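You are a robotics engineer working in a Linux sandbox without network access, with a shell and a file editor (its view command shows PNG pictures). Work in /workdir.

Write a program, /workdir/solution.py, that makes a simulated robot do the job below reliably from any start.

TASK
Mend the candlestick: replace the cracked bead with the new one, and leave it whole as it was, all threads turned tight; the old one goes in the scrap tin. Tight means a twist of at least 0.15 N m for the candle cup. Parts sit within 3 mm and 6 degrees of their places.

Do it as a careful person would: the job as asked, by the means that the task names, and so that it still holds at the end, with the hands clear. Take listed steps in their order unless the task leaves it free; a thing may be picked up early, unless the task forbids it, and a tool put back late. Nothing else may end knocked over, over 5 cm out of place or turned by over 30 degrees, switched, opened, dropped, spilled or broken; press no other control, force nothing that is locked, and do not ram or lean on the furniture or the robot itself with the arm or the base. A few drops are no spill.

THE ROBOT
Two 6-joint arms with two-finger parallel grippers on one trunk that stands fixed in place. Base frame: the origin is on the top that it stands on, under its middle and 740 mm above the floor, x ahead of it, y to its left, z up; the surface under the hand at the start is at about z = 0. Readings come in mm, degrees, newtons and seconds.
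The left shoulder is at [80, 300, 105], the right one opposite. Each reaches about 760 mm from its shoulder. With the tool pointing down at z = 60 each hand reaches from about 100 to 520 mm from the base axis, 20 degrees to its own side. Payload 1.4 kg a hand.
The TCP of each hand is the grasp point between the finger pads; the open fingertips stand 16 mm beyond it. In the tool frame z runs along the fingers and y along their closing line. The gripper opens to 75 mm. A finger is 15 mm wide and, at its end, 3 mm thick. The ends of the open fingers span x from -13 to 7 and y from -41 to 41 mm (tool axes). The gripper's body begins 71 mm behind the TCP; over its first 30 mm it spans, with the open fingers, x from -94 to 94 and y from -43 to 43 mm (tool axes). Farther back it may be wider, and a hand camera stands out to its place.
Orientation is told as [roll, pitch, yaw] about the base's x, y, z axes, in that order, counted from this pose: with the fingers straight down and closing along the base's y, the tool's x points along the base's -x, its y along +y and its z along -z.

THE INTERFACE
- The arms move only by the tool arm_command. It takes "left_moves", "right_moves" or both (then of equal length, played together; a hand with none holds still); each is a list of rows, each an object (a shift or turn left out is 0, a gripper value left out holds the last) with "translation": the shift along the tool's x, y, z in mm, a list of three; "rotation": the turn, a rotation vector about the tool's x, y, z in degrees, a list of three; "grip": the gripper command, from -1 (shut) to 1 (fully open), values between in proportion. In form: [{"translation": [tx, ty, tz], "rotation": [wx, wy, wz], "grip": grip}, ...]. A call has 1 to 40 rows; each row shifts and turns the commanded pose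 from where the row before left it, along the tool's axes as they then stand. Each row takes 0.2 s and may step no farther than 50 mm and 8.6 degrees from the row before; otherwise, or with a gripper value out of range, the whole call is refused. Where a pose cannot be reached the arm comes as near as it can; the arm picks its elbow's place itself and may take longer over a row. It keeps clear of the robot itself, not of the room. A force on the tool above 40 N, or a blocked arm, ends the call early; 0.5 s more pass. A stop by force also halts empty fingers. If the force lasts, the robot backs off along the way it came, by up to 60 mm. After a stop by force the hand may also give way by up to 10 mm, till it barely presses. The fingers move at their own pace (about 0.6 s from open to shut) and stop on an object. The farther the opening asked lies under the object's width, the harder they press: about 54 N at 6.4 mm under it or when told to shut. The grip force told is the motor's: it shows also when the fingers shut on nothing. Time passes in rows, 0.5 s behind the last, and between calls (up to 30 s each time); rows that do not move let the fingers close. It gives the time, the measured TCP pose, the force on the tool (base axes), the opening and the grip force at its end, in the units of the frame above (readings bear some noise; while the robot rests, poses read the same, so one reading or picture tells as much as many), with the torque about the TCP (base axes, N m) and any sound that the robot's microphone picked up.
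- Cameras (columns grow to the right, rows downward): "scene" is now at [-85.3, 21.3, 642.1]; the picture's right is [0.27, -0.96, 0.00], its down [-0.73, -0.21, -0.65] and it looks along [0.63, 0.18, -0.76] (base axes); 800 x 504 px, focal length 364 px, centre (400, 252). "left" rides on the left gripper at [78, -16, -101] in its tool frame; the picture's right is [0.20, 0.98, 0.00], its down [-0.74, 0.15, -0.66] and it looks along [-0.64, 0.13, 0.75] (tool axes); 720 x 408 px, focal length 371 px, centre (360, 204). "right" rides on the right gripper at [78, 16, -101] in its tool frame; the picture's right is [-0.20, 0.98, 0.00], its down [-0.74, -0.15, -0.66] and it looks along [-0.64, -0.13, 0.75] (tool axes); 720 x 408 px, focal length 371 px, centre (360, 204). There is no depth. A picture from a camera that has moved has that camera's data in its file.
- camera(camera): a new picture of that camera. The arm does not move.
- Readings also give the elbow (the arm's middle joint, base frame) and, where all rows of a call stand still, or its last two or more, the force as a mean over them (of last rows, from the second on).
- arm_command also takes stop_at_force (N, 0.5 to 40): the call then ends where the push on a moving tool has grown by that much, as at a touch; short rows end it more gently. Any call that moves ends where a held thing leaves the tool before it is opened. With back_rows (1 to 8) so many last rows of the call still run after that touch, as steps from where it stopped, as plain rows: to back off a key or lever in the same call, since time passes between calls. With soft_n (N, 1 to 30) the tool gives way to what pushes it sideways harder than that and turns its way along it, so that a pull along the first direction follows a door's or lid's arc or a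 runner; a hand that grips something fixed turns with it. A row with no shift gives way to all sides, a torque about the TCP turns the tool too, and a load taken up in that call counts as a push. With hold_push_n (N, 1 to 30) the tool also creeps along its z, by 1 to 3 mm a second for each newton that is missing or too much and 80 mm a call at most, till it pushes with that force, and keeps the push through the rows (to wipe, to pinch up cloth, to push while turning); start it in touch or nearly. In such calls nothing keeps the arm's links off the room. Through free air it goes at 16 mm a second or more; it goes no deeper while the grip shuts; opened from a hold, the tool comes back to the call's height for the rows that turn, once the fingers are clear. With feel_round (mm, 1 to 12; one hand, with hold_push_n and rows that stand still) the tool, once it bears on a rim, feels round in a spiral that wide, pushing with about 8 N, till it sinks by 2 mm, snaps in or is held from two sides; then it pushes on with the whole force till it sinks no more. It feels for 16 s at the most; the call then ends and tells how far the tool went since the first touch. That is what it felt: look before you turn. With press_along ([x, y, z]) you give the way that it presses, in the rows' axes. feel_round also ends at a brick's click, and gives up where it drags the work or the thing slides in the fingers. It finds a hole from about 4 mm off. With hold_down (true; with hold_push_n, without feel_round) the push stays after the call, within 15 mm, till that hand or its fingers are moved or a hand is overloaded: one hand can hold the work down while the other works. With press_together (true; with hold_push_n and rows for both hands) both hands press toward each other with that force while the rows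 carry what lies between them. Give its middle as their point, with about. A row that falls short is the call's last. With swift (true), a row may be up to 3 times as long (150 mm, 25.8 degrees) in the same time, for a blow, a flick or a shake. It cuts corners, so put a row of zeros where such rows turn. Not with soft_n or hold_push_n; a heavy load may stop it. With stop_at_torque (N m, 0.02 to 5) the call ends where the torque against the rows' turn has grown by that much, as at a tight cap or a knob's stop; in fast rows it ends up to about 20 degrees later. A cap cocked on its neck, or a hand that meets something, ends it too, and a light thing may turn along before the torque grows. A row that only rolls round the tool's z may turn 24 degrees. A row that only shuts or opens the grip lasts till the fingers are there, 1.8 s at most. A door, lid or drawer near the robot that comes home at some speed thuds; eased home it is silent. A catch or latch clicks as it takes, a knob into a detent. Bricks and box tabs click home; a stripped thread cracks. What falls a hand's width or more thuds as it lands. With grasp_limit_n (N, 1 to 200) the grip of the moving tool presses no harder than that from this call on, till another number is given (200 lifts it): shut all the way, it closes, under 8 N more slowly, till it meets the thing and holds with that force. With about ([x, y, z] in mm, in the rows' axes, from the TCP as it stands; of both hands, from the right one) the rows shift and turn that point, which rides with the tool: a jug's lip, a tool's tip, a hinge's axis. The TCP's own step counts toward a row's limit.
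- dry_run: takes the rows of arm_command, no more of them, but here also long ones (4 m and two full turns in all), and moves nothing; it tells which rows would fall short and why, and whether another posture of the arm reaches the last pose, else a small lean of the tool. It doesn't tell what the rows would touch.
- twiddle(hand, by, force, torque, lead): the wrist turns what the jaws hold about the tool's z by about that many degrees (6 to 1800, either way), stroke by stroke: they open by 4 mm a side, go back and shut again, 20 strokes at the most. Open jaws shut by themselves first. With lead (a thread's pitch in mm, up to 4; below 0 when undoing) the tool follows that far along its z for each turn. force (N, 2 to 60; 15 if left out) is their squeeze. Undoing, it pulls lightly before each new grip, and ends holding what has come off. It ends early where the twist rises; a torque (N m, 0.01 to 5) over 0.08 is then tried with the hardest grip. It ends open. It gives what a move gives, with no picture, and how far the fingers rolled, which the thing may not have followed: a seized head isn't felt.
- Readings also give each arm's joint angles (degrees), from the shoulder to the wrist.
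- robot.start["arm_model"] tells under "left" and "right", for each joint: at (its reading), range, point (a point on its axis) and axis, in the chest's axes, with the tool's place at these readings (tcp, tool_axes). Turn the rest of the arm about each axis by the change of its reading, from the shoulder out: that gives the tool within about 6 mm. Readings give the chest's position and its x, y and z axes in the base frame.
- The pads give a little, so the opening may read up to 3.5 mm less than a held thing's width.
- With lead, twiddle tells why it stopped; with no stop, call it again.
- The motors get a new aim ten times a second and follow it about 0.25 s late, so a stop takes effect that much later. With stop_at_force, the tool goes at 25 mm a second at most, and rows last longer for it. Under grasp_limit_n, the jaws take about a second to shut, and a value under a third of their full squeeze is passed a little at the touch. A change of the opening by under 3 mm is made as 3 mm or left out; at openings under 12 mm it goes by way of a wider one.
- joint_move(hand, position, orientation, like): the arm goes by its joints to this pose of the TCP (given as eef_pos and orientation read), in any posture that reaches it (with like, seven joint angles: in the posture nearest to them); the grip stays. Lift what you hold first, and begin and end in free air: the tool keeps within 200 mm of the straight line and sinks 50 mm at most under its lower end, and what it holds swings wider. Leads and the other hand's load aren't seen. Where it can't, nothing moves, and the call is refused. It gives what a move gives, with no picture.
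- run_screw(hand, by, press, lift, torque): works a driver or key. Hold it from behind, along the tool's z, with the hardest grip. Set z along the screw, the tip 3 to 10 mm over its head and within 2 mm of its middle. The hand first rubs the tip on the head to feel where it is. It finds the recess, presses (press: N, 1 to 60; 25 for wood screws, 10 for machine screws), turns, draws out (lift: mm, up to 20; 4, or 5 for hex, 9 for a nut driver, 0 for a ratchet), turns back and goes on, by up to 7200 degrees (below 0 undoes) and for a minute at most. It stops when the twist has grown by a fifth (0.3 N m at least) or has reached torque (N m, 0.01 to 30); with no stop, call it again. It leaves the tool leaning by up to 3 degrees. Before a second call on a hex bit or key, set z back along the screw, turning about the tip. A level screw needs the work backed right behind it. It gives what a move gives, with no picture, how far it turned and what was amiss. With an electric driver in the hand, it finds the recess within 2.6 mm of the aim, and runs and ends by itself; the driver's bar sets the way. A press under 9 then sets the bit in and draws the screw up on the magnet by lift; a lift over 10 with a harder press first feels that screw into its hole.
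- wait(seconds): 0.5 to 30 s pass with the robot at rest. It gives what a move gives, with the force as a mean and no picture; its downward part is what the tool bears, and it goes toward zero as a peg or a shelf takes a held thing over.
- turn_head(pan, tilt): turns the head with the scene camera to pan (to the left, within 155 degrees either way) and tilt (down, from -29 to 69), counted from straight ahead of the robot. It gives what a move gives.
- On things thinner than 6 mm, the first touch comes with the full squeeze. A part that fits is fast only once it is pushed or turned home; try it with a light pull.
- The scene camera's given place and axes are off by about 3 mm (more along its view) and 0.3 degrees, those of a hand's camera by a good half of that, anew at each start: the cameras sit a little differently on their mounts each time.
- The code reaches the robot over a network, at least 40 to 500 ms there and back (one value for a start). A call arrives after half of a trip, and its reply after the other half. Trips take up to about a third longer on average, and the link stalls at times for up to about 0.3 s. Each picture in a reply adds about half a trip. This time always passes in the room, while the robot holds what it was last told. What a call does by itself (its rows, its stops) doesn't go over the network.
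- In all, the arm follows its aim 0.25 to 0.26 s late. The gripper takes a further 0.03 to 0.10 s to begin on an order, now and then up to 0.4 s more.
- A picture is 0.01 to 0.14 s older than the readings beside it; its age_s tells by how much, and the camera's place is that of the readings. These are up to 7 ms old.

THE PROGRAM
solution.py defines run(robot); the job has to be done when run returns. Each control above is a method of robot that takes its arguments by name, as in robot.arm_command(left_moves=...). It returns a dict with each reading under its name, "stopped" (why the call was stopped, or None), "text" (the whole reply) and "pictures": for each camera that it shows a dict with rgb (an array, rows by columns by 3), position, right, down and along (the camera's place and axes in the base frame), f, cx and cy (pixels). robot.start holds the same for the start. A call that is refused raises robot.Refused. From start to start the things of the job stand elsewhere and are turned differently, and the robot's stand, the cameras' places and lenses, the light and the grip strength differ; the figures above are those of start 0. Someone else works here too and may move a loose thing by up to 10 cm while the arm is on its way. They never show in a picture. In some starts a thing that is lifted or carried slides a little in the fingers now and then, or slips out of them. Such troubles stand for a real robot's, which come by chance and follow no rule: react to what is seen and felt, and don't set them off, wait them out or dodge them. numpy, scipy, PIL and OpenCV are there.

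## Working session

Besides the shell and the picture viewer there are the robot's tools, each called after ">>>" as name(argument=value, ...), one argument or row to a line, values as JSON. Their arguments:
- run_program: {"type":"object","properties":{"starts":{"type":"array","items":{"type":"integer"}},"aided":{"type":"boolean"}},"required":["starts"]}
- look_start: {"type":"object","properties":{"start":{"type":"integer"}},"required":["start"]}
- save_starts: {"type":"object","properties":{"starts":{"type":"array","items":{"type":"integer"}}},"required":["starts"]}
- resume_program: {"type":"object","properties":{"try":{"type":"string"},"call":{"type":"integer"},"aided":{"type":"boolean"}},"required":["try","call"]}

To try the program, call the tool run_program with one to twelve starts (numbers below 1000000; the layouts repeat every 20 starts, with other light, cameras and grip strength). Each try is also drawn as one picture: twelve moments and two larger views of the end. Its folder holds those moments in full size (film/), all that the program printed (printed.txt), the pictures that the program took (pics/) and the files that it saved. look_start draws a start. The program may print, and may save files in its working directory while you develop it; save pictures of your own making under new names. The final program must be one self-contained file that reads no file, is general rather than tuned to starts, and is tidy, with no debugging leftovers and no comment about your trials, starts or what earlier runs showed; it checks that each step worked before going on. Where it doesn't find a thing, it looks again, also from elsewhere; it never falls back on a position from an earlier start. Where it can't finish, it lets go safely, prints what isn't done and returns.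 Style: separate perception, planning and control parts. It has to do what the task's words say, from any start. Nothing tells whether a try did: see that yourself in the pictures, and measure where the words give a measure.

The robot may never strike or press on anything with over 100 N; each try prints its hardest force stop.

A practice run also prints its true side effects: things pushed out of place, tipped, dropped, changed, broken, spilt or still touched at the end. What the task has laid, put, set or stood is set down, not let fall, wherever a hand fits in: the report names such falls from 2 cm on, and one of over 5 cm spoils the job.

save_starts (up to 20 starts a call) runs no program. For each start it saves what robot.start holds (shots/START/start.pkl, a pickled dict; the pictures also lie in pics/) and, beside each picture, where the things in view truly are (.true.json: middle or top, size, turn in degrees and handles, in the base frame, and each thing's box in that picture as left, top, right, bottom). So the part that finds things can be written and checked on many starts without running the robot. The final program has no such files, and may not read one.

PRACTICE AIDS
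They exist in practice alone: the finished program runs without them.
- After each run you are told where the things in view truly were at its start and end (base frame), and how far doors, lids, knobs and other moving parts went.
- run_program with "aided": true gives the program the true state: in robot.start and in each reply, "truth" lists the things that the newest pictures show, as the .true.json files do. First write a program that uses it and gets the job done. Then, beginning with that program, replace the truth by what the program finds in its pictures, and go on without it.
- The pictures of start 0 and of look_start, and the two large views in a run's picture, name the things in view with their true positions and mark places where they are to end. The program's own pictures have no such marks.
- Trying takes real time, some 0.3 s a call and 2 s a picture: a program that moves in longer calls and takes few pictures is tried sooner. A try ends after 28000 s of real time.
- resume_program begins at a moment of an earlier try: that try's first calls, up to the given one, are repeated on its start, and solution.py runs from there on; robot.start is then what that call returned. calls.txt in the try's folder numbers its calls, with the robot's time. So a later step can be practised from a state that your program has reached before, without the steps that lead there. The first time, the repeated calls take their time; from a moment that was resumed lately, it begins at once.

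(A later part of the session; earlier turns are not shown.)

```bash
cd /workdir/dev; cat src/20_calibration.py src/30_outlines.py
```

```text
# ======================================================================================
# Perception, part 1: pictures, and the calibration of the arms on the printed leaflet.
# ======================================================================================

LEAFLET_ABOUT = np.array([555.0, 60.0, 130.0])    # only where the search for it begins


class View:
    """A picture together with the pose of the camera that took it."""

    def __init__(self, picture, pose=None):
        self.rgb = np.ascontiguousarray(picture["rgb"], np.uint8)
        self.pose = read_camera_pose(picture) if pose is None else pose
        self.focal = picture["f"]
        self.centre = np.array([picture["cx"], picture["cy"]]) - 0.5
        self.size = np.array(self.rgb.shape[1::-1])

    @property
    def origin(self):
        return self.pose[:3, 3]

    def project(self, points):
        local = apply(inverse(self.pose), points)
        return self.centre + self.focal * local[..., :2] / np.maximum(local[..., 2:], 1.0)

    def rays(self, pixels):
        flat = (np.asarray(pixels, float) - self.centre) / self.focal
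        return np.concatenate([flat, np.ones_like(flat[..., :1])], axis=-1) @ self.pose[:3, :3].T

    def on_level(self, pixels, z):
        rays = self.rays(pixels)
        return self.origin + rays * (z - self.origin[2]) / np.minimum(rays[..., 2:], -1e-3)

    def shows(self, pixels, margin=2):
        return np.all((pixels >= margin) & (pixels < self.size - margin), axis=-1)

    def homography(self, plane):
        """From the x, y of a plane, given as a pose whose axes may be scaled, to pixels."""
        lens = np.array([[self.focal, 0, self.centre[0]], [0, self.focal, self.centre[1]], [0, 0, 1]])
        return lens @ (inverse(self.pose) @ plane)[:3][:, [0, 1, 3]]


def map_points(homography, points):
    mapped = np.c_[points, np.ones(len(points))] @ homography.T
    return mapped[:, :2] / mapped[:, 2:]


class Calibration:
    """Bundle adjustment of both arms' errors on the print of the leaflet, which is flat.

    The leaflet's pose has x to its right, y down its face and z into it.
    """

    SCALE = 1.4                                   # px for each mm of a straightened picture
    PATCH, SEARCH = 12, 6
    PLAY = np.array([0.06, 0.03, 0.03, 0.04, 0.1, 0.05])
    ARM_PRIOR = np.array([3, 1, 1, 5, 5, 5] + [15, 15, 8] + [0.5] * 3 + [0.2] * 3, float)
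    SCENE_PRIOR = np.array([3, 3, 3, 0.3, 0.3, 0.3])
    OPEN_FINGERTIPS = np.array([[5.5, -39, 14.7], [5.5, 39, 14.7]])

    def __init__(self, arms, scene_picture):
        self.arms = arms
        self.scene = View(scene_picture)
        self.told_scene = self.scene.pose.copy()
        self.shots = []
        self.play = np.zeros((0, 6))
        self.mounts = {side: arm.told_mount for side, arm in arms.items()}
        self.errors = {side: np.zeros(15) for side in arms}
        self.scene_error = np.zeros(6)
        face = rot(1, 30) @ np.array([[0, 0, 1], [-1, 0, 0], [0, -1, 0.0]])
        self.leaflet = make_pose(LEAFLET_ABOUT, face)
        self.marks = np.zeros((0, 2))

    def add(self, side, motors, picture):
        self.shots.append((side, motors, View(picture)))
        self.play = np.vstack([self.play, np.zeros(6)])
        self._pose_views()

    def views(self):
        return [view for _, _, view in self.shots] + [self.scene]

    def locate_cameras(self):
        """Places each hand's camera by the fingertips, which stand still in all its pictures."""
        for side, arm in self.arms.items():
            views = [view for shot_side, _, view in self.shots if shot_side == side]
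            red = cv2.GaussianBlur(np.median([view.rgb[..., 0] for view in views], axis=0), (0, 0), 0.7)
            view = copy.copy(views[0])
            view.pose = arm.told_mount
            tips = [dark_tip(red, pixel) for pixel in view.project(self.OPEN_FINGERTIPS)]
            place = crossing(self.OPEN_FINGERTIPS, view.rays(tips))
            if np.linalg.norm(place - view.origin) < 8:
                self.mounts[side] = make_pose(place, view.pose[:3, :3])
        self._pose_views()

    def locate_leaflet(self):
        """A first fit, on features that the hands' pictures share with the scene picture."""
        half_size = np.array([520, 260])
        sift = cv2.SIFT_create(contrastThreshold=0.02)
        features = []
        for view in self.views():
            grey, usable, to_view = self._straighten(view, half_size, 1.0)
            keys, codes = sift.detectAndCompute(grey, usable)
            features.append((np.float32([key.pt for key in keys]), codes, to_view))
        places, codes, to_scene = features.pop()
        sightings = []
        for index, (own_places, own_codes, to_view) in enumerate(features):
            if len(own_places) < 10 or len(places) < 10:
                continue
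            pairs = np.array([(best.queryIdx, best.trainIdx) for best, second
                              in cv2.BFMatcher().knnMatch(codes, own_codes, 2)
                              if best.distance < 0.8 * second.distance])
            if len(pairs) < 12:
                continue
            _, agree = cv2.findHomography(places[pairs[:, 0]], own_places[pairs[:, 1]], cv2.RANSAC, 3.0)
            if agree is not None and agree.sum() >= 12:
                pairs = pairs[agree[:, 0] > 0]
                pixels = map_points(to_view, own_places[pairs[:, 1]])
                sightings += [(index, mark, *pixel) for mark, pixel in zip(pairs[:, 0], pixels)]
        if len({sighting[0] for sighting in sightings}) < 3:
            return False
        sightings = np.array(sightings)
        used, sightings[:, 1] = np.unique(sightings[:, 1].astype(int), return_inverse=True)
        in_scene = np.c_[np.full(len(used), len(self.shots)), np.arange(len(used)),
                         map_points(to_scene, places[used])]
        self.marks = places[used].astype(float) - half_size
        self._adjust(np.vstack([sightings, in_scene]), noise=0.7, rounds=14)
        middle = np.percentile(self.marks, [3, 97], axis=0).mean(axis=0)
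        self.leaflet = self.leaflet @ make_pose([*middle, 0])
        self.marks -= middle
        return True

    def refine(self):
        """A fine fit on patches of print; gives how many pictures of each hand agree with it."""
        half_size = np.array([230, 170])
        flats = [self._straighten(view, half_size, self.SCALE) for view in self.views()]
        details = [self._detail(grey) for grey, _, _ in flats]
        weights = np.array([usable for _, usable, _ in flats], np.float32)
        template = (np.array(details) * weights).sum(axis=0) / np.maximum(weights.sum(axis=0), 1)
        edge = self.PATCH + self.SEARCH
        inner = np.zeros(template.shape, np.uint8)
        inner[edge:-edge, edge:-edge] = weights.sum(axis=0)[edge:-edge, edge:-edge] >= 3
        corners = cv2.goodFeaturesToTrack(template, 180, 0.02, 14, mask=inner, blockSize=7)
        if corners is None:
            return {side: 0 for side in self.arms}
        corners = corners[:, 0].round().astype(int)
        sightings = []
        for index, ((_, usable, to_view), detail) in enumerate(zip(flats, details)):
            for mark, corner in enumerate(corners):
                place = self._match_patch(template, detail, usable, corner)
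                if place is not None:
                    sightings.append((index, mark, *map_points(to_view, place[None])[0]))
        sightings = np.array(sightings)
        self.marks = corners / self.SCALE - half_size
        misses = self._adjust(sightings, noise=0.2, rounds=6)
        counts = np.bincount(sightings[misses < 0.5, 0].astype(int), minlength=len(flats))
        return {side: sum(count >= 25 for count, shot in zip(counts, self.shots) if shot[0] == side)
                for side in self.arms}

    def scene_view(self, picture):
        """A scene picture, with the camera's place corrected as it was for the calibration."""
        return View(picture, read_camera_pose(picture) @ inverse(self.told_scene) @ self.scene.pose)

    def lower_world(self, height):
        """Shifts all that was calibrated, so that a level at this height comes to z = 0."""
        for errors in self.errors.values():
            errors[8] -= height
        self.scene_error[:3] -= height * self.told_scene[2, :3]
        self.leaflet = shifted(self.leaflet, -height * UP)
        self._pose_views()

    def _straighten(self, view, half_size, scale):
        """The picture as seen square on the leaflet, where it is usable, and the way back."""
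        plane = self.leaflet @ make_pose([*-half_size, 0], np.eye(3) / scale)
        to_view, size = view.homography(plane), tuple(int(n) for n in 2 * half_size * scale)
        grey = cv2.warpPerspective(cv2.cvtColor(view.rgb, cv2.COLOR_RGB2GRAY), to_view, size,
                                   flags=cv2.WARP_INVERSE_MAP | cv2.INTER_CUBIC)
        block = np.ones((int(11 * scale),) * 2, np.uint8)
        dark = cv2.GaussianBlur(grey, (0, 0), 2) < 0.35 * np.percentile(view.rgb, 90)
        hidden = cv2.dilate(cv2.morphologyEx(dark.astype(np.uint8), cv2.MORPH_OPEN, block), block)
        return grey, 1 - hidden, to_view

    @staticmethod
    def _detail(grey):
        grey = grey.astype(np.float32) + 5
        return cv2.GaussianBlur(grey, (0, 0), 0.8) / cv2.GaussianBlur(grey, (0, 0), 6)

    def _match_patch(self, template, detail, usable, corner):
        (x, y), r, w = corner, self.PATCH, self.PATCH + self.SEARCH
        window = np.s_[y - w:y + w + 1, x - w:x + w + 1]
        if not usable[window].all():
            return None
        score = cv2.matchTemplate(detail[window], template[y - r:y + r + 1, x - r:x + r + 1],
                                  cv2.TM_CCOEFF_NORMED)
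        row, column = np.unravel_index(score.argmax(), score.shape)
        if score[row, column] < 0.7 or not 0 < min(row, column) <= max(row, column) < 2 * self.SEARCH:
            return None
        fine = [peak_shift(*score[row, column - 1:column + 2]), peak_shift(*score[row - 1:row + 2, column])]
        return corner + np.array([column, row]) - self.SEARCH + fine

    def _pose_views(self):
        """Sets each camera by the present estimate.

        Gives for each view the unknowns that it hangs on, and the shift and turn they give it.
        """
        first = {side: 15 * n for n, side in enumerate(self.arms)}
        for side, arm in self.arms.items():
            errors = self.errors[side]
            arm.zero_errors, arm.base_error = errors[:6], errors[6:9]
            arm.mount = self.mounts[side] @ make_pose(errors[9:12], from_rotvec(errors[12:]))
        links = []
        for index, (side, motors, view) in enumerate(self.shots):
            arm = self.arms[side]
            tool, axes, points = arm.chain(arm.link_angles(motors) + self.play[index])
            view.pose = shifted(tool, arm.base_error) @ arm.mount
            turns = np.radians(axes)
            joints = np.c_[np.cross(turns, view.origin - arm.base_error - points), turns].T
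            effect = np.hstack([joints, np.eye(6, 3), own_motion(view.pose), joints])
            links.append((np.r_[first[side] + np.arange(15), 36 + 6 * index + np.arange(6)], effect))
        self.scene.pose = self.told_scene @ make_pose(self.scene_error[:3], from_rotvec(self.scene_error[3:]))
        return links + [(30 + np.arange(6), own_motion(self.scene.pose))]

    def _adjust(self, sightings, noise, rounds):
        """Gauss-Newton on rows of (view, mark, column, row); gives each row's miss in pixels."""
        priors = np.r_[self.ARM_PRIOR, self.ARM_PRIOR, self.SCENE_PRIOR, np.tile(self.PLAY, len(self.shots))]
        plane_at, marks_at = len(priors), len(priors) + 3
        stiffness = np.r_[priors ** -2.0, 1e-4, 1e-2, 1e-2, np.full(self.marks.size, 1e-4)]
        misses = np.zeros(len(sightings))
        for count in range(rounds):
            state = np.r_[np.concatenate(list(self.errors.values())), self.scene_error, self.play.ravel()]
            normal, slope = np.diag(stiffness), np.zeros(len(stiffness))
            slope[:plane_at] = state * stiffness[:plane_at]
            trust = noise * max(2.0, 4.0 ** (rounds / 2 - count))
            for index, (view, (columns, effect)) in enumerate(zip(self.views(), self._pose_views())):
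                rows = np.flatnonzero(sightings[:, 0] == index)
                marks = sightings[rows, 1].astype(int)
                flat = self.marks[marks]
                points = apply(self.leaflet, np.c_[flat, np.zeros(len(flat))])
                miss = view.project(points) - sightings[rows, 2:]
                misses[rows] = np.linalg.norm(miss, axis=1)
                by_point = pixel_slopes(view, points)
                by_camera = np.concatenate([-by_point, np.cross(by_point, (points - view.origin)[:, None])], 2)
                by_leaflet = by_point @ self.leaflet[:3, :3]
                lift = np.c_[np.ones(len(flat)), np.radians(flat[:, 1]), -np.radians(flat[:, 0])]
                values = np.concatenate([by_camera @ effect, by_leaflet[..., 2:] * lift[:, None],
                                         by_leaflet[..., :2]], axis=2)
                where = np.c_[np.tile(np.r_[columns, plane_at + np.arange(3)], (len(marks), 1)),
                              marks_at + 2 * marks, marks_at + 2 * marks + 1]
                root = 1 / noise / np.sqrt(1 + (misses[rows] / trust) ** 2)
                jacobian = sparse.csr_matrix(
                    ((values * root[:, None, None]).ravel(), np.repeat(where, 2, axis=0).ravel(),
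                     np.arange(2 * len(marks) + 1) * where.shape[1]), shape=(2 * len(marks), len(slope)))
                normal += (jacobian.T @ jacobian).toarray()
                slope += jacobian.T @ (miss * root[:, None]).ravel()
            step = -np.linalg.solve(normal, slope)
            state += step[:plane_at]
            self.errors = dict(zip(self.arms, state[:30].reshape(2, 15)))
            self.scene_error, self.play = state[30:36], state[36:].reshape(-1, 6)
            depth, *tilts = step[plane_at:marks_at]
            self.leaflet = self.leaflet @ make_pose([0, 0, depth], from_rotvec([*tilts, 0]))
            self.marks = self.marks + step[marks_at:].reshape(-1, 2)
        self._pose_views()
        return misses


def dark_tip(grey, near):
    """The topmost point of the dark wedge at this pixel."""
    x, y = near.round().astype(int) - 25
    window = cv2.resize(grey[y:y + 50, x:x + 50], None, fx=8, fy=8, interpolation=cv2.INTER_CUBIC)
    labels, _ = ndimage.label(window <= np.percentile(window, [3, 70]).mean())
    rows, columns = np.nonzero(labels == np.bincount(labels[labels > 0]).argmax())
    return (np.array([columns[rows < rows.min() + 24].mean(), rows.min()]) + 0.5) / 8 - 0.5 + (x, y)


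def own_motion(pose):
    """Shift (mm) and turn (radians) in the base's axes for unit steps along a pose's own axes."""
    motion = np.zeros((6, 6))
    motion[:3, :3], motion[3:, 3:] = pose[:3, :3], np.radians(pose[:3, :3])
    return motion


def pixel_slopes(view, points):
    """How each point's pixel moves as the point moves: one 2 x 3 matrix a point."""
    local = apply(inverse(view.pose), points)
    slopes = np.zeros((len(local), 2, 3))
    slopes[:, 0, 0] = slopes[:, 1, 1] = 1
    slopes[:, :, 2] = -local[:, :2] / local[:, 2:]
    return view.focal / local[:, 2, None, None] * slopes @ view.pose[:3, :3].T


def peak_shift(before, top, after):
    """Where the parabola through three evenly spaced values peaks, counted from the middle one."""
    return 0.5 * (before - after) / np.minimum(before - 2 * top + after, -1e-9)


# ======================================================================================
# Perception, part 2: fitting the outline of a turned shape to the edges in pictures.
# ======================================================================================


def outline(profile, eye, spacing=1.5):
    """The edges that an eye sees of a turned shape: points and directions, in the shape's frame."""
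    profile = profile[np.r_[True, np.linalg.norm(np.diff(profile, axis=0), axis=1) > 1e-6]]
    steps = np.diff(profile, axis=0)
    normals = unit(steps)[:, ::-1] * (1, -1)
    distance, bearing = np.hypot(eye[0], eye[1]), np.arctan2(eye[1], eye[0])
    # A band between two corners faces the eye where  across * cos(angle from the eye) > rise.
    across = normals[:, 0] * distance
    rise = normals[:, 0] * profile[:-1, 0] + normals[:, 1] * (profile[:-1, 1] - eye[2])
    rows = []                                     # radius, height, angle, and the edge's direction
    for n, (radius, height) in enumerate(profile):
        angles = np.linspace(-np.pi, np.pi, int(2 * np.pi * radius / spacing), endpoint=False)
        bands = slice(max(n - 1, 0), n + 1)
        facing = across[bands, None] * np.cos(angles) > rise[bands, None]
        sharp = len(facing) == 1 or normals[n - 1] @ normals[n] < 0.72
        rows += [(radius, height, angle, 0, 1, 0) for angle in angles[facing.any(0) & (sharp | ~facing.all(0))]]
    for n in np.flatnonzero(np.abs(rise) < across):
        count = max(1, round(np.linalg.norm(steps[n]) / spacing))
        rows += [(*(profile[n] + steps[n] * (k + 0.5) / count), side * np.arccos(rise[n] / across[n]),
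                  steps[n, 0], 0, steps[n, 1]) for k in range(count) for side in (-1, 1)]
    radius, height, angle, outward, around, upward = np.array(rows).T
    c, s = np.cos(angle + bearing), np.sin(angle + bearing)
    points = np.c_[radius * c, radius * s, height]
    directions = unit(np.c_[outward * c - around * s, outward * s + around * c, upward])
    way = points[:, None] + unit(eye - points)[:, None] * np.geomspace(1.5, 120, 36)[:, None]
    reach = np.interp(way[..., 2], profile[:, 1] + 1e-6 * np.arange(len(profile)), profile[:, 0], 0, 0)
    seen = np.all(np.hypot(way[..., 0], way[..., 1]) > reach - 0.4, axis=1)
    return points[seen], directions[seen]


class Edges:
    """The colour edges of one view, at several sharpnesses."""

    def __init__(self, view, hidden=None):
        self.view = view
        self.hidden = np.zeros(view.rgb.shape[:2], bool) if hidden is None else hidden
        self.tensors = {}

    def _tensor(self, blur):
        if blur not in self.tensors:
            light = self.view.rgb.astype(np.float32)
            light = np.log(cv2.GaussianBlur(light, (0, 0), blur) + 0.25 * light.mean())
            light = light - 0.6 * light.mean(axis=2, keepdims=True)
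            x, y = (cv2.Sobel(light, cv2.CV_32F, n, 1 - n, ksize=1) * np.hypot(blur, 1.0) for n in (1, 0))
            tensor = np.dstack([(x * x).sum(2), (x * y).sum(2), (y * y).sum(2)])
            tensor[self.hidden] = 0
            self.tensors[blur] = tensor
        return self.tensors[blur]

    def support(self, points, directions, motions, blur):
        """For each rigid motion of the edge points, how well each lies on an edge that runs its way."""
        along = unit(np.einsum("nij,nj->ni", pixel_slopes(self.view, points), directions)).astype(np.float32)
        to_camera = (inverse(self.view.pose) @ motions)[:, :3].astype(np.float32)
        local = to_camera[..., :3] @ points.T.astype(np.float32) + to_camera[..., 3:]
        flat = self.view.focal * local[:, :2] / np.maximum(local[:, 2:], 1)
        columns, rows = (np.float32(flat[:, n] + self.view.centre[n]) for n in (0, 1))
        xx, xy, yy = np.moveaxis(cv2.remap(self._tensor(blur), columns, rows, cv2.INTER_LINEAR), 2, 0)
        lengthwise = xx * along[:, 0] ** 2 + 2 * xy * along[:, 0] * along[:, 1] + yy * along[:, 1] ** 2
        crosswise = xx + yy - 2 * lengthwise
        return crosswise / (xx + yy + 0.05 * np.sqrt(xx + yy) + 0.03 ** 2)


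def outline_support(profile, pose, edges, motions, blur_mm):
    """Mean support of a shape's outline in the views, for each motion along the shape's own axes."""
    total, count = np.zeros(len(motions)), 0
    for view_edges in edges:
        eye = apply(inverse(pose), view_edges.view.origin)
        points, directions = outline(profile, eye, max(1.2, blur_mm))
        pixels = blur_mm * view_edges.view.focal / np.linalg.norm(eye)
        blur = 0.8 * 1.6 ** np.clip(round(np.log(pixels / 0.8) / np.log(1.6)), 0, 4)
        total += view_edges.support(apply(pose, points), directions @ pose[:3, :3].T,
                                    pose @ motions @ inverse(pose), blur).sum(axis=1)
        count += len(points)
    return total / count


def fit_outline(profile, pose, edges, reach, tilt=0.0, finest=0.2):
    """The pose of a shape that fits the views best, and how well (0 to 1).

    It is sought within reach (mm along the pose's x, y, z) and tilt (degrees about its y).
    """
    spans = np.array([*reach, tilt / 4], float)
    step, best = np.clip(spans.max() / 6, 0.5, 3.0), np.zeros(4)
    ranges = [np.arange(-(span // step), span // step + 1) * step for span in spans]
    middle = np.array([0, 0, profile[-1, 1] / 2])
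    while True:
        offsets = np.array(list(itertools.product(*ranges)))
        motions = np.tile(np.eye(4), (len(offsets), 1, 1))
        motions[:, :3, :3] = from_rotvec(offsets[:, 3:] * [0, 4, 0])
        motions[:, :3, 3] = offsets[:, :3] + middle - motions[:, :3, :3] @ middle
        scores = outline_support(profile, pose, edges, motions, 0.7 * step)
        pose, best = pose @ motions[scores.argmax()], best + offsets[scores.argmax()]
        if step <= finest:
            return pose, scores.max()
        step /= 2
        ranges = [[k * step for k in range(-3, 4) if abs(at + k * step) <= span] for at, span in zip(best, spans)]
```

```bash
cd /workdir/dev; cat src/40_things.py src/50_planning.py
```

```text
# ======================================================================================
# Perception, part 3: finding things on the table.
# ======================================================================================

LEAFLET_HALF_SIZE = np.array([235.0, 170.0])
WORK_AREA = [np.array([x, y, 0.0]) for x in range(110, 480, 90) for y in range(-160, 320, 90)]


def covered_by(view, spheres):
    """Mask of the pixels that these spheres (rows of x, y, z, radius) cover."""
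    mask = np.zeros(view.rgb.shape[:2], np.uint8)
    depths = apply(inverse(view.pose), spheres[:, :3])[:, 2]
    for pixel, depth, radius in zip(view.project(spheres[:, :3]), depths, spheres[:, 3]):
        if depth > radius + 45:
            cv2.circle(mask, tuple(int(n) for n in pixel), int(1.2 * view.focal * radius / depth), 1, -1)
    return mask > 0


def search_outline(profile, edges, places, reach):
    """The best fit of an upright shape within reach (mm) of any of these places."""
    fits = [fit_outline(profile, make_pose(place), edges, (reach, reach, 0), finest=1.5) for place in places]
    return max(fits, key=lambda fit: fit[1])


def coloured_blobs(view, colour, height, leaflet):
    """Places and areas (square mm) of the red or green patches, taken to lie at this height."""
    red, green, blue = np.moveaxis(cv2.GaussianBlur(view.rgb, (0, 0), 1).astype(np.float32), 2, 0)
    mask = red > 2.2 * green + 8 if colour == "red" else green > 1.15 * np.maximum(red, blue) + 6
    mask = cv2.morphologyEx(mask.astype(np.uint8), cv2.MORPH_CLOSE, np.ones((5, 5), np.uint8))
    blobs = []
    for contour in cv2.findContours(mask, cv2.RETR_EXTERNAL, cv2.CHAIN_APPROX_SIMPLE)[0]:
        pixels = cv2.convexHull(contour)[:, 0]
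        moments = cv2.moments(np.float32(view.on_level(pixels, height)[:, :2]))
        if moments["m00"] > 100 and view.shows(pixels).all():
            place = np.array([moments["m10"], moments["m01"], 0]) / moments["m00"] + height * UP
            if np.linalg.norm(place) < 800 and not behind_leaflet(view.origin, place, leaflet):
                blobs.append((at_height(place, 0), moments["m00"]))
    return sorted(blobs, key=lambda blob: -blob[1])


def behind_leaflet(eye, point, leaflet):
    first, last = apply(inverse(leaflet), [eye, point])
    if not first[2] < 0 < last[2]:
        return False
    return np.all(np.abs(first + (last - first) * first[2] / (first[2] - last[2]))[:2] < LEAFLET_HALF_SIZE)


def find_tin(view, leaflet):
    return next((place for place, area in coloured_blobs(view, "red", 15, leaflet) if 7500 < area < 16000), None)


def find_green_beads(view, leaflet, height=20):
    return [place for place, area in coloured_blobs(view, "green", height, leaflet) if 850 < area < 4000]


class Tabletop:
    """Where the bare wood of the table has been seen."""

    CELL, CORNER, CELLS = 5.0, np.array([-100.0, -700.0]), (160, 280)

    def __init__(self):
        self.bare = np.zeros(self.CELLS, bool)
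        self.points = np.dstack([*(np.indices(self.CELLS) * self.CELL + self.CORNER[:, None, None]),
                                 np.zeros(self.CELLS)])

    def add(self, view):
        pixels = np.float32(view.project(self.points))
        colour = np.log(cv2.remap(cv2.GaussianBlur(view.rgb, (0, 0), 1.5), pixels, None, cv2.INTER_LINEAR) + 4.0)
        warmth, greenness = colour[..., 0] - colour[..., 2], colour[..., 1] - colour[..., ::2].mean(axis=2)
        middle = view.shows(pixels) & (np.linalg.norm(self.points - (200, 0, 0), axis=2) < 200)
        usual = np.median(warmth[middle])
        self.bare |= (view.shows(pixels) & (np.abs(warmth - usual - 0.1) < 0.32)
                      & (np.abs(greenness - np.median(greenness[middle])) < 0.1))

    def is_bare(self, place, radius):
        return self.bare[np.linalg.norm(self.points[..., :2] - place[:2], axis=2) < radius].mean() > 0.97
# ======================================================================================
# Planning: what stands where, and poses and routes that keep clear of it.
# ======================================================================================

GRASP_DEPTH = 9.0                                 # from the TCP toward the fingertips to a part's axis
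FINGER_SPHERES = np.array([                       # tool x, distance from the pad, tool z, radius
    (-1, 1, 11, 5), (-10, 2, 2, 6), (1, 2, -1, 6), (-21, 4, -14, 9), (-3, 4, -16, 9), (-33, 8, -34, 12),
    (-16, 9, -33, 12), (0, 9, -33, 12), (-4, 17, -53, 15), (-30, 15, -54, 14), (-56, 10, -56, 11),
    (-80, 6, -59, 10)], float)
HAND_SPHERES = np.array([(x, y, -83, 14) for x in (-82, -44, -5) for y in (-34, -11, 11, 34)]
                        + [(-44, 0, -112, 36), (-44, 0, -160, 42), (20, 0, -104, 20), (50, 0, -106, 20)], float)
CAMERA_SPHERES = np.array([(86, -28, -110, 19), (86, -8, -110, 19)], float)
ROBOT_POSTS = [(0, 0, 50, 650), (60, 300, 60, 110), (60, -300, 60, 110)]


@dataclass
class Layout:
    """What the robot knows of the table. Places are the middles of undersides."""

    leaflet: np.ndarray
    tabletop: Tabletop
    threaded: list
    loose: dict
    stick: np.ndarray = None
    tin: np.ndarray = None
    pad: np.ndarray = None

    def posts(self, without=()):
        """The obstacles as upright cylinders: rows of x, y, radius and top."""
        posts = list(ROBOT_POSTS)
        if self.stick is not None:
            tiers = [(47, 7), (36, 14), (25, 20)]
            if "stack" not in without:
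                tiers += [(14, stack_height([])), (ROD_RADIUS, ROD_TOP)]
                tiers += [(part.radius, stack_height(self.threaded[:n + 1])) for n, part in enumerate(self.threaded)]
            posts += [(*self.stick[:2], *tier) for tier in tiers]
        if self.tin is not None and "tin" not in without:
            posts.append((*self.tin[:2], 72, 28))
        if self.pad is not None:
            posts.append((*self.pad[:2], 64, 8))
        if "table" not in without:
            posts.append((0, 0, 2000, 0))
        return np.array(posts + [(*place[:2], part.radius, place[2] + part.height)
                                 for part, place in self.loose.items() if part not in without], float)

    def gaps(self, points, without=()):
        """How far each point is from the nearest obstacle."""
        posts = self.posts(without)
        aside = np.linalg.norm(points[:, None, :2] - posts[:, :2], axis=2) - posts[:, 2]
        return np.hypot(np.maximum(aside, 0), np.maximum(points[:, None, 2] - posts[:, 3], 0)).min(axis=1)


def arm_spheres(arm, pose, opening):
    """The hand, what it holds and the forearm, as rows of x, y, z and radius."""
    pieces = [HAND_SPHERES, CAMERA_SPHERES * (1, arm.model.sign, 1, 1)]
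    pieces += [(FINGER_SPHERES + (0, opening / 2, 0, 0)) * (1, side, 1, 1) for side in (-1, 1)]
    if arm.held:
        radius, height = arm.held.radius - 6, arm.held.height
        rims = [ahead(angle) * radius + z * UP for angle in range(0, 360, 45) for z in (6, height / 2, height - 6)]
        pieces.append(np.c_[apply(arm.hold, rims), np.full(len(rims), 6)])
    spheres = np.vstack(pieces)
    spheres[:, :3] = apply(pose, spheres[:, :3])
    elbow, hinge = arm.model.chain(arm.model.motors_for(pose))[2][2:4]
    return np.vstack([spheres, np.c_[np.linspace(elbow, hinge, 6), np.full(6, 42)]])


def upright_grip(part, lean=None):
    """The pose of a part in the tool's frame, when it is taken as planned."""
    axes = leaning(0, part.lean if lean is None else lean)
    return inverse(make_pose(part.grip_height * UP - GRASP_DEPTH * axes[:, 2], axes))


def carrying(hold, place, heading):
    """The tool pose that puts a part, held in this way, upright at this place."""
    return make_pose(place, rot(2, heading)) @ inverse(hold)


def foot_press(stick, heading, out=24, height=19):
    """The pose in which the shut fingers, one above the other, bear on the dome of the foot."""
    axes = leaning(heading, 50) @ rot(2, 90)
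    return make_pose(stick - out * ahead(heading) + height * UP - 16 * axes[:, 2], axes)


def cup_grip(stick, heading, rise):
    """The pose in which the jaws hold the cup by its lip, when it stands so far above its seat."""
    return make_pose(stick + (stack_height(MENDED) - 3.5 + rise) * UP, leaning(heading, 45))


def backed_off(pose, back, up):
    return shifted(pose, up * UP - back * ahead(heading_of(pose[:3, 2])))


class Planner:
    """Chooses poses and routes for one arm."""

    OTHER_ARM_MARGIN = 25.0

    def __init__(self, arm, other, layout):
        self.arm, self.other, self.layout = arm, other, layout
        self.model = arm.model

    def bearing(self, place):
        return heading_of(place - self.model.base)

    def room(self, poses, opening, without=()):
        """The least gap (mm) between the arm at these poses and anything else; -inf out of reach."""
        if min(self.model.slack(pose) for pose in poses) < 2:
            return -np.inf
        spheres = np.vstack([arm_spheres(self.arm, pose, opening) for pose in poses])
        local = apply(inverse(self.layout.leaflet), spheres[:, :3])
        outside = np.c_[np.abs(local[:, :2]) - LEAFLET_HALF_SIZE, -local[:, 2]]
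        others = arm_spheres(self.other, self.other.pose, self.other.opening)
        to_other = (np.linalg.norm(spheres[:, None, :3] - others[:, :3], axis=2) - others[:, 3]).min(axis=1)
        gaps = [self.layout.gaps(spheres[:, :3], without), np.linalg.norm(np.maximum(outside, 0), axis=1),
                to_other - self.OTHER_ARM_MARGIN]
        return (np.min(gaps, axis=0) - spheres[:, 3]).min()

    def best_heading(self, place, poses_for, opening, without=(), offsets=range(-75, 76, 15), usual=0):
        """The heading, near the arm's own bearing, for which the given poses have the most room."""
        def merit(heading):
            room = self.room(poses_for(heading), opening, without)
            return min(room, 25) - 0.1 * abs(heading - bearing - usual) if room > 2 else -np.inf
        bearing = self.bearing(place)
        merits = {bearing + offset: merit(bearing + offset) for offset in offsets}
        best = max(merits, key=merits.get)
        return best if np.isfinite(merits[best]) else None

    def route(self, goal, opening):
        """Legs, each a list of poses, from where the hand is to the goal; as low as is clear."""
        start = self.arm.goal_pose
        need = min(15, self.room([start], opening) - 1, self.room([goal], opening) - 1)
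        for height in (0, 70, 120, 180, 250, 300):
            stops = [self._raised(pose, height) for pose in (start, goal) if pose[2, 3] < height - 5]
            legs = [self.swing(*ends) for ends in itertools.pairwise([start, *stops, goal])]
            if self.room([pose for leg in legs for pose in leg][:-1] + [goal], opening) >= max(need, 0):
                return legs
        return None

    def _raised(self, pose, height):
        """The pose above this one, leaning more where the arm needs that to get so high."""
        options = [make_pose(at_height(pose[:3, 3], height), pose[:3, :3] @ rot(1, -lean)) for lean in (0, 15, 30)]
        return next((option for option in options if self.model.slack(option) > 3), options[0])

    def swing(self, first, last):
        """Poses on the way that the joints take evenly, eased at both ends."""
        a, b = self.model.motors_for(first), self.model.motors_for(last)
        count = len(blend(first, last, 20, 4.5)) + 1
        shares = (1 - np.cos(np.pi * np.arange(1, count + 1) / count)) / 2
        return [self.model.true_pose(a + (b - a) * share) for share in shares]

    def look_poses(self, target, distance, without):
        """Poses, one to each side, from which the camera sees the target beside the fingers."""
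        poses = []
        for side in (-1, 1):
            options = []
            for offset, dip, turn in itertools.product((28, 42, 56, 70, 85, 14, 0), (30, 42), (24, -24)):
                direction = self.bearing(target) + side * offset
                eye = target - distance * (rot(2, direction) @ rot(1, dip))[:, 0]
                axes = leaning(direction - side * turn, 57 - dip)
                if self.layout.gaps(np.linspace(eye, target, 20)[:-4], [*without, "table"]).min() > 15:
                    options.append(make_pose(eye - axes @ self.model.mount[:3, 3], axes))
            poses += itertools.islice((pose for pose in options if self.room([pose], 75) > 20), 1)
        return sorted(poses, key=lambda pose: np.linalg.norm(pose[:3, 3] - self.arm.pose[:3, 3]))

    def stroke(self):
        """The first and last heading of the widest turn of the cup that the hand has room for."""
        stick = self.layout.stick
        headings = self.bearing(stick) + np.arange(-50, 51, 10)
        labels, count = ndimage.label([self.room([cup_grip(stick, h, 0)], 55, ["stack"]) > 10 for h in headings])
        widest = headings[labels == np.bincount(labels)[1:].argmax() + 1] if count else []
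        return (widest[0], widest[-1]) if len(widest) > 2 else None

    def overview_poses(self):
        """Poses from which the camera sees much of the table, from above."""
        poses = [self.high_pose(bearing, 280, 22) for bearing in (5, 40, -30, -60)]
        return [pose for pose in poses if self.room([pose], 75) > 15]

    def calibration_poses(self, chance):
        """Varied poses, from the arm's own side to the middle, that face the back of the table."""
        for y in np.linspace(330, 20, 10):
            while True:
                place = np.array([chance.uniform(220, 350), y * self.model.sign, chance.uniform(255, 320)])
                heading = heading_of(LEAFLET_ABOUT - place) + chance.uniform(-25, 25)
                pose = make_pose(place, leaning(heading, chance.uniform(25, 48)) @ rot(2, chance.uniform(-25, 25)))
                if self.model.slack(pose) > 4:
                    yield pose
                    break

    def high_pose(self, bearing, reach=230, lean=42):
        heading = bearing * self.model.sign
        return make_pose(at_height(self.model.base + reach * ahead(heading), 260), leaning(heading, lean))

    def parking_spot(self, part):
        """A bare place for a part, near the candlestick, that leaves room for all that is to come."""
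        layout = self.layout
        spots = [at_height(self.model.base + reach * ahead(bearing * self.model.sign), 0)
                 for reach in range(260, 470, 25) for bearing in range(-85, 80, 4)]
        for spot in sorted(spots, key=lambda spot: apart(spot, layout.stick) + apart(spot, self.model.base)):
            heading = self.bearing(spot)
            pose = carrying(upright_grip(part), spot, heading)
            if (self._leaves_room(spot, part) and layout.tabletop.is_bare(spot, part.radius + 30)
                    and self.room([pose, backed_off(pose, 30, 45)], 2 * part.radius + 22, ["table"]) > 15):
                return spot
        return None

    def _leaves_room(self, spot, part):
        """Whether a part standing there stays out of the lanes by which the hands reach other things."""
        layout = self.layout
        lanes = [(layout.stick, self.model.base, 95), (layout.stick, self.other.model.base, 130),
                 (layout.tin, self.other.model.base, 110)]
        lanes += [(place, self.model.base, other.radius + 42) for other, place in layout.loose.items()]
        for place, base, width in lanes:
            way = unit(at_height(base - place, 0))
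            if apart(spot, place + way * np.clip((spot - place) @ way, 0, 160)) < width + part.radius:
                return False
        return True
```

```bash
cd /workdir/dev; cat src/60_arm.py src/70_scout.py
```

```text
# ======================================================================================
# Control, part 1: one arm, moved along true poses in spite of its friction and softness.
# ======================================================================================


class Trouble(Exception):
    """A step did not go as planned."""


class Arm:
    """Turns true tool poses into rows, and keeps what the robot last reported of this arm."""

    FRICTION = np.array([0.22, 0.33, 0.45, 0.42, 0.3, 0.3])    # degrees that a moving motor trails
    BACKLASH = np.array([0.12, 0, 0, 0, 0, 0])                 # degrees that a link trails its motor
    SOFTNESS = 1 / np.radians([80, 80, 80, 10, 10, 10])        # degrees for each N m
    FULL_OPENING = 75.0

    def __init__(self, robot, side):
        self.robot, self.side, self.model = robot, side, Kinematics(side, robot.start)
        self.reply = robot.start
        self.friction = self.FRICTION + self.BACKLASH
        self.held, self.hold = None, None         # the part in the jaws, and its pose in the tool's frame
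        self._start_afresh()

    @property
    def motors(self):
        return self.model.solve(read_tool_pose(self.reply, self.side)) - self._backlash()

    @property
    def pose(self):
        return self.model.true_pose(self.motors)

    @property
    def goal_pose(self):
        return self.model.true_pose(self.goal)

    @property
    def opening(self):
        return self.reply[self.side + "_grip_width"]

    @property
    def twist(self):
        return self.reply[self.side + "_wrist_torque"][2]

    def snapshot(self):
        """The motors' angles and a picture taken at them."""
        picture = self.robot.camera(camera=self.side)["pictures"][self.side]
        return self.model.motors_at(picture) - self._backlash(), picture

    def look(self):
        motors, picture = self.snapshot()
        return View(picture, self.model.true_pose(motors) @ self.model.mount)

    def follow(self, poses, press=0.0, opening=None):
        """One row for each pose; press (N, one value or one a pose) bears down on what is touched."""
        if min(self.model.slack(pose) for pose in poses) < 0:
            raise Trouble(f"a place is out of the {self.side} arm's reach")
        commands = []
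        for pose, force in zip(poses, np.broadcast_to(press, len(poses))):
            motors = self.model.motors_for(pose)
            self.lead = np.clip(self.lead + 3 * (motors - self.goal), -self.friction, self.friction)
            self.goal = motors
            commands.append(motors + self.lead + force * self._give(motors))
        self._send(commands, opening)

    def move(self, poses, opening=None):
        """A move through free air, whose miss teaches friction and the drift of the aim."""
        self.follow(poses, opening=opening)
        trail = np.clip(self.goal - self.motors, -0.3, 0.3) * np.trunc(self.lead / self.friction)
        self.friction = np.clip(self.friction + 0.05 * trail, 0.6 * self.FRICTION, 2.5 * self.FRICTION)
        wanted, reached = self.model.chain(self.goal)[0], self.model.chain(self.motors)[0]
        turn = from_rotvec(0.3 * to_rotvec(reached[:3, :3] @ wanted[:3, :3].T))
        self.aim = make_pose(self.aim[:3, 3] + 0.3 * (reached - wanted)[:3, 3], turn @ self.aim[:3, :3])

    def line(self, pose, step=10.0):
        self.move(blend(self.goal_pose, pose, step, 4.0))

    def push(self, pose, step, press=0.0):
        """A straight move in touch with something."""
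        self.follow(blend(self.goal_pose, pose, step, 4.0), press)

    def settle(self, tolerance, tries=4):
        """Creeps on to the goal, each joint led by as much as it was just seen to trail."""
        for _ in range(tries):
            if np.linalg.norm((self.pose - self.goal_pose)[:3, 3]) < tolerance:
                return
            miss, trail = self.goal - self.motors, self.model.solve(self.aim) - self.motors
            onward = np.sign(miss) * np.maximum(trail * np.sign(miss), 0.7 * self.friction)
            lead = np.where(np.abs(miss) < 0.08, trail, onward)
            self.lead = np.clip(lead, -self.friction, self.friction)
            self._send([self.goal + lead])

    def set_jaws(self, opening, squeeze=None):
        limit = {} if squeeze is None else {"grasp_limit_n": squeeze}
        self._call([{"grip": self._grip_value(opening)}], **limit)

    def _start_afresh(self):
        self.lead = np.zeros(6)
        self.aim, self.goal = read_tool_pose(self.reply, self.side), self.motors

    def _backlash(self):
        return self.BACKLASH * self.lead / self.friction

    def _grip_value(self, opening):
        return float(np.clip(2 * opening / self.FULL_OPENING - 1, -1, 1))

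    def _give(self, motors):
        """By how much the joints must be aimed past a pose to press down with 1 N there."""
        pose, axes, points = self.model.chain(motors)
        return -np.cross(axes, pose[:3, 3] - points)[:, 2] / 1000 * (self.SOFTNESS + self.model.SAG)

    def _send(self, commands, opening=None):
        """Rows are rounded as the robot rounds them, so that the aim kept here stays true."""
        rows = []
        for command in commands:
            for pose in blend(self.aim, self.model.chain(command)[0], 45.0, 8.0):
                step = inverse(self.aim) @ pose
                shift, turn = step[:3, 3].round(1), to_rotvec(step[:3, :3]).round(2)
                self.aim = self.aim @ make_pose(shift, from_rotvec(turn))
                rows.append({"translation": shift.tolist(), "rotation": turn.tolist()})
        if opening is not None:
            rows[0]["grip"] = self._grip_value(opening)
        for first in range(0, len(rows), 40):
            self._call(rows[first:first + 40])

    def _call(self, rows, **options):
        self.reply = self.robot.arm_command(**{self.side + "_moves": rows}, **options)
        if self.reply["stopped"] or "out of reach" in self.reply["text"]:
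            self._start_afresh()
            raise Trouble(self.reply["stopped"] or f"the {self.side} arm fell short")
# ======================================================================================
# Control, part 2: moving the cameras about, to keep the layout up to date.
# ======================================================================================


class Scout:
    """Calibrates the arms, takes them from place to place and looks for things."""

    GOOD_FIT = 0.3

    def __init__(self, robot):
        self.robot = robot
        self.left, self.right = self.arms = [Arm(robot, side) for side in ("left", "right")]
        self.calibration = None
        self.layout = Layout(None, Tabletop(), list(AS_FOUND), {})
        self.plan = {arm: Planner(arm, other, self.layout) for arm, other in (self.arms, self.arms[::-1])}

    def calibrate(self):
        """Both hands photograph the leaflet from many poses, high above everything on the table."""
        for arm in self.arms:
            arm.line(make_pose(arm.pose[:3, 3] + (-50, 25 * arm.model.sign, 60), leaning(0, 22)), 25)
            arm.move(self.plan[arm].swing(arm.goal_pose, self.plan[arm].high_pose(35)), arm.FULL_OPENING)
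        self.robot.turn_head(pan=5, tilt=50)
        for attempt in range(3):
            self.calibration = Calibration({arm.side: arm.model for arm in self.arms}, self._scene_picture())
            for arm in self.arms:
                planner = self.plan[arm]
                for pose in planner.calibration_poses(np.random.default_rng(attempt)):
                    arm.move(planner.swing(arm.goal_pose, pose))
                    self.calibration.add(arm.side, *arm.snapshot())
                arm.move(planner.swing(arm.goal_pose, planner.high_pose(35)))
            self.calibration.locate_cameras()
            if self.calibration.locate_leaflet():
                self.calibration.refine()
                if min(self.calibration.refine().values()) >= 6:
                    self.layout.leaflet = self.calibration.leaflet
                    return
        raise Trouble("the arms could not be calibrated on the leaflet")

    def survey(self):
        """Finds the candlestick, the tin and the new bead, and takes the table's height from the foot."""
        self._search_stick()
        self.locate_tin()
        self._search_new_bead()
        self.layout.pad = at_height(self.layout.loose[NEW_BEAD], 0)
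        self.locate_stick(self.left, depth=16)
        self.calibration.lower_world(self.layout.stick[2])
        self.layout.stick[2] = 0
        self.layout.tabletop.add(self._scene_view())

    def go(self, arm, pose, opening=None):
        legs = self.plan[arm].route(pose, max(arm.opening, opening or 0))
        if legs is None:
            raise Trouble(f"the {arm.side} hand has no clear way")
        for leg in legs:
            arm.move(leg, opening)

    def rest(self, arm):
        pose = self.plan[arm].high_pose(35)
        if np.abs(pose - arm.goal_pose).max() > 20:
            self.go(arm, pose)

    def edges(self, view):
        """The edges in a view, but for those that the arms cover."""
        spheres = np.vstack([arm_spheres(arm, arm.pose, arm.opening) for arm in self.arms])
        return Edges(view, covered_by(view, spheres))

    def locate_stick(self, arm, depth=3):
        """Measures where the candlestick stands; gives the views that it was measured in."""
        profile = stack_profile(self.layout.threaded)
        for _ in range(3):
            edges = self._look_at(arm, at_height(self.layout.stick, 90), 270, ["stack"])
            pose, score = fit_outline(profile, make_pose(at_height(self.layout.stick, 0)), edges, (15, 15, depth))
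            if score > self.GOOD_FIT:
                self.layout.stick = pose[:3, 3]
                return edges
            self._search_stick()
        raise Trouble("the candlestick was not found")

    def locate_part(self, arm, part):
        """Measures where a loose part stands; gives the views that it was measured in."""
        for _ in range(3):
            place = self.layout.loose[part]
            edges = self._look_at(arm, place + part.height / 2 * UP, 215, [part])
            pose, score = fit_outline(part.profile, make_pose(place), edges, (15, 15, 10 if part is NEW_BEAD else 4))
            if score > self.GOOD_FIT:
                self.layout.loose[part] = pose[:3, 3]
                return edges
            if part is NEW_BEAD:
                self._search_new_bead()
        raise Trouble(f"the {part.name} was not found")

    def locate_tin(self):
        for view in self._overviews(self.right):
            place = find_tin(view, self.layout.leaflet)
            if place is not None:
                self.layout.tin = place
                return
        raise Trouble("the scrap tin was not found")

    def _search_stick(self):
        for view in self._overviews(self.left):
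            pose, score = search_outline(stack_profile(self.layout.threaded), [self.edges(view)], WORK_AREA, 45)
            if score > self.GOOD_FIT:
                self.layout.stick = pose[:3, 3]
                return
        raise Trouble("the candlestick was not found")

    def _search_new_bead(self):
        layout = self.layout
        for view in self._overviews(self.left):
            old = view.on_level(view.project(layout.stick + 50 * UP), 20)
            for place in find_green_beads(view, layout.leaflet):
                if min(apart(place, old), apart(place, layout.tin) - 30) > 30:
                    layout.loose[NEW_BEAD] = at_height(place, 6)
                    return
        raise Trouble("the new bead was not found")

    def _look_at(self, arm, target, distance, without):
        edges = []
        for pose in self.plan[arm].look_poses(target, distance, without):
            self.go(arm, pose)
            edges.append(self.edges(arm.look()))
        if not edges:
            raise Trouble(f"the {arm.side} camera has no place to look from")
        return edges

    def _overviews(self, arm):
        """Wide views of the table: from the head, and from a hand for as long as more are wanted."""
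        yield self._scene_view()
        for pose in self.plan[arm].overview_poses():
            self.go(arm, pose)
            yield arm.look()
            yield self._scene_view()

    def _scene_picture(self):
        return self.robot.camera(camera="scene")["pictures"]["scene"]

    def _scene_view(self):
        view = self.calibration.scene_view(self._scene_picture())
        self.layout.tabletop.add(view)
        return view
```

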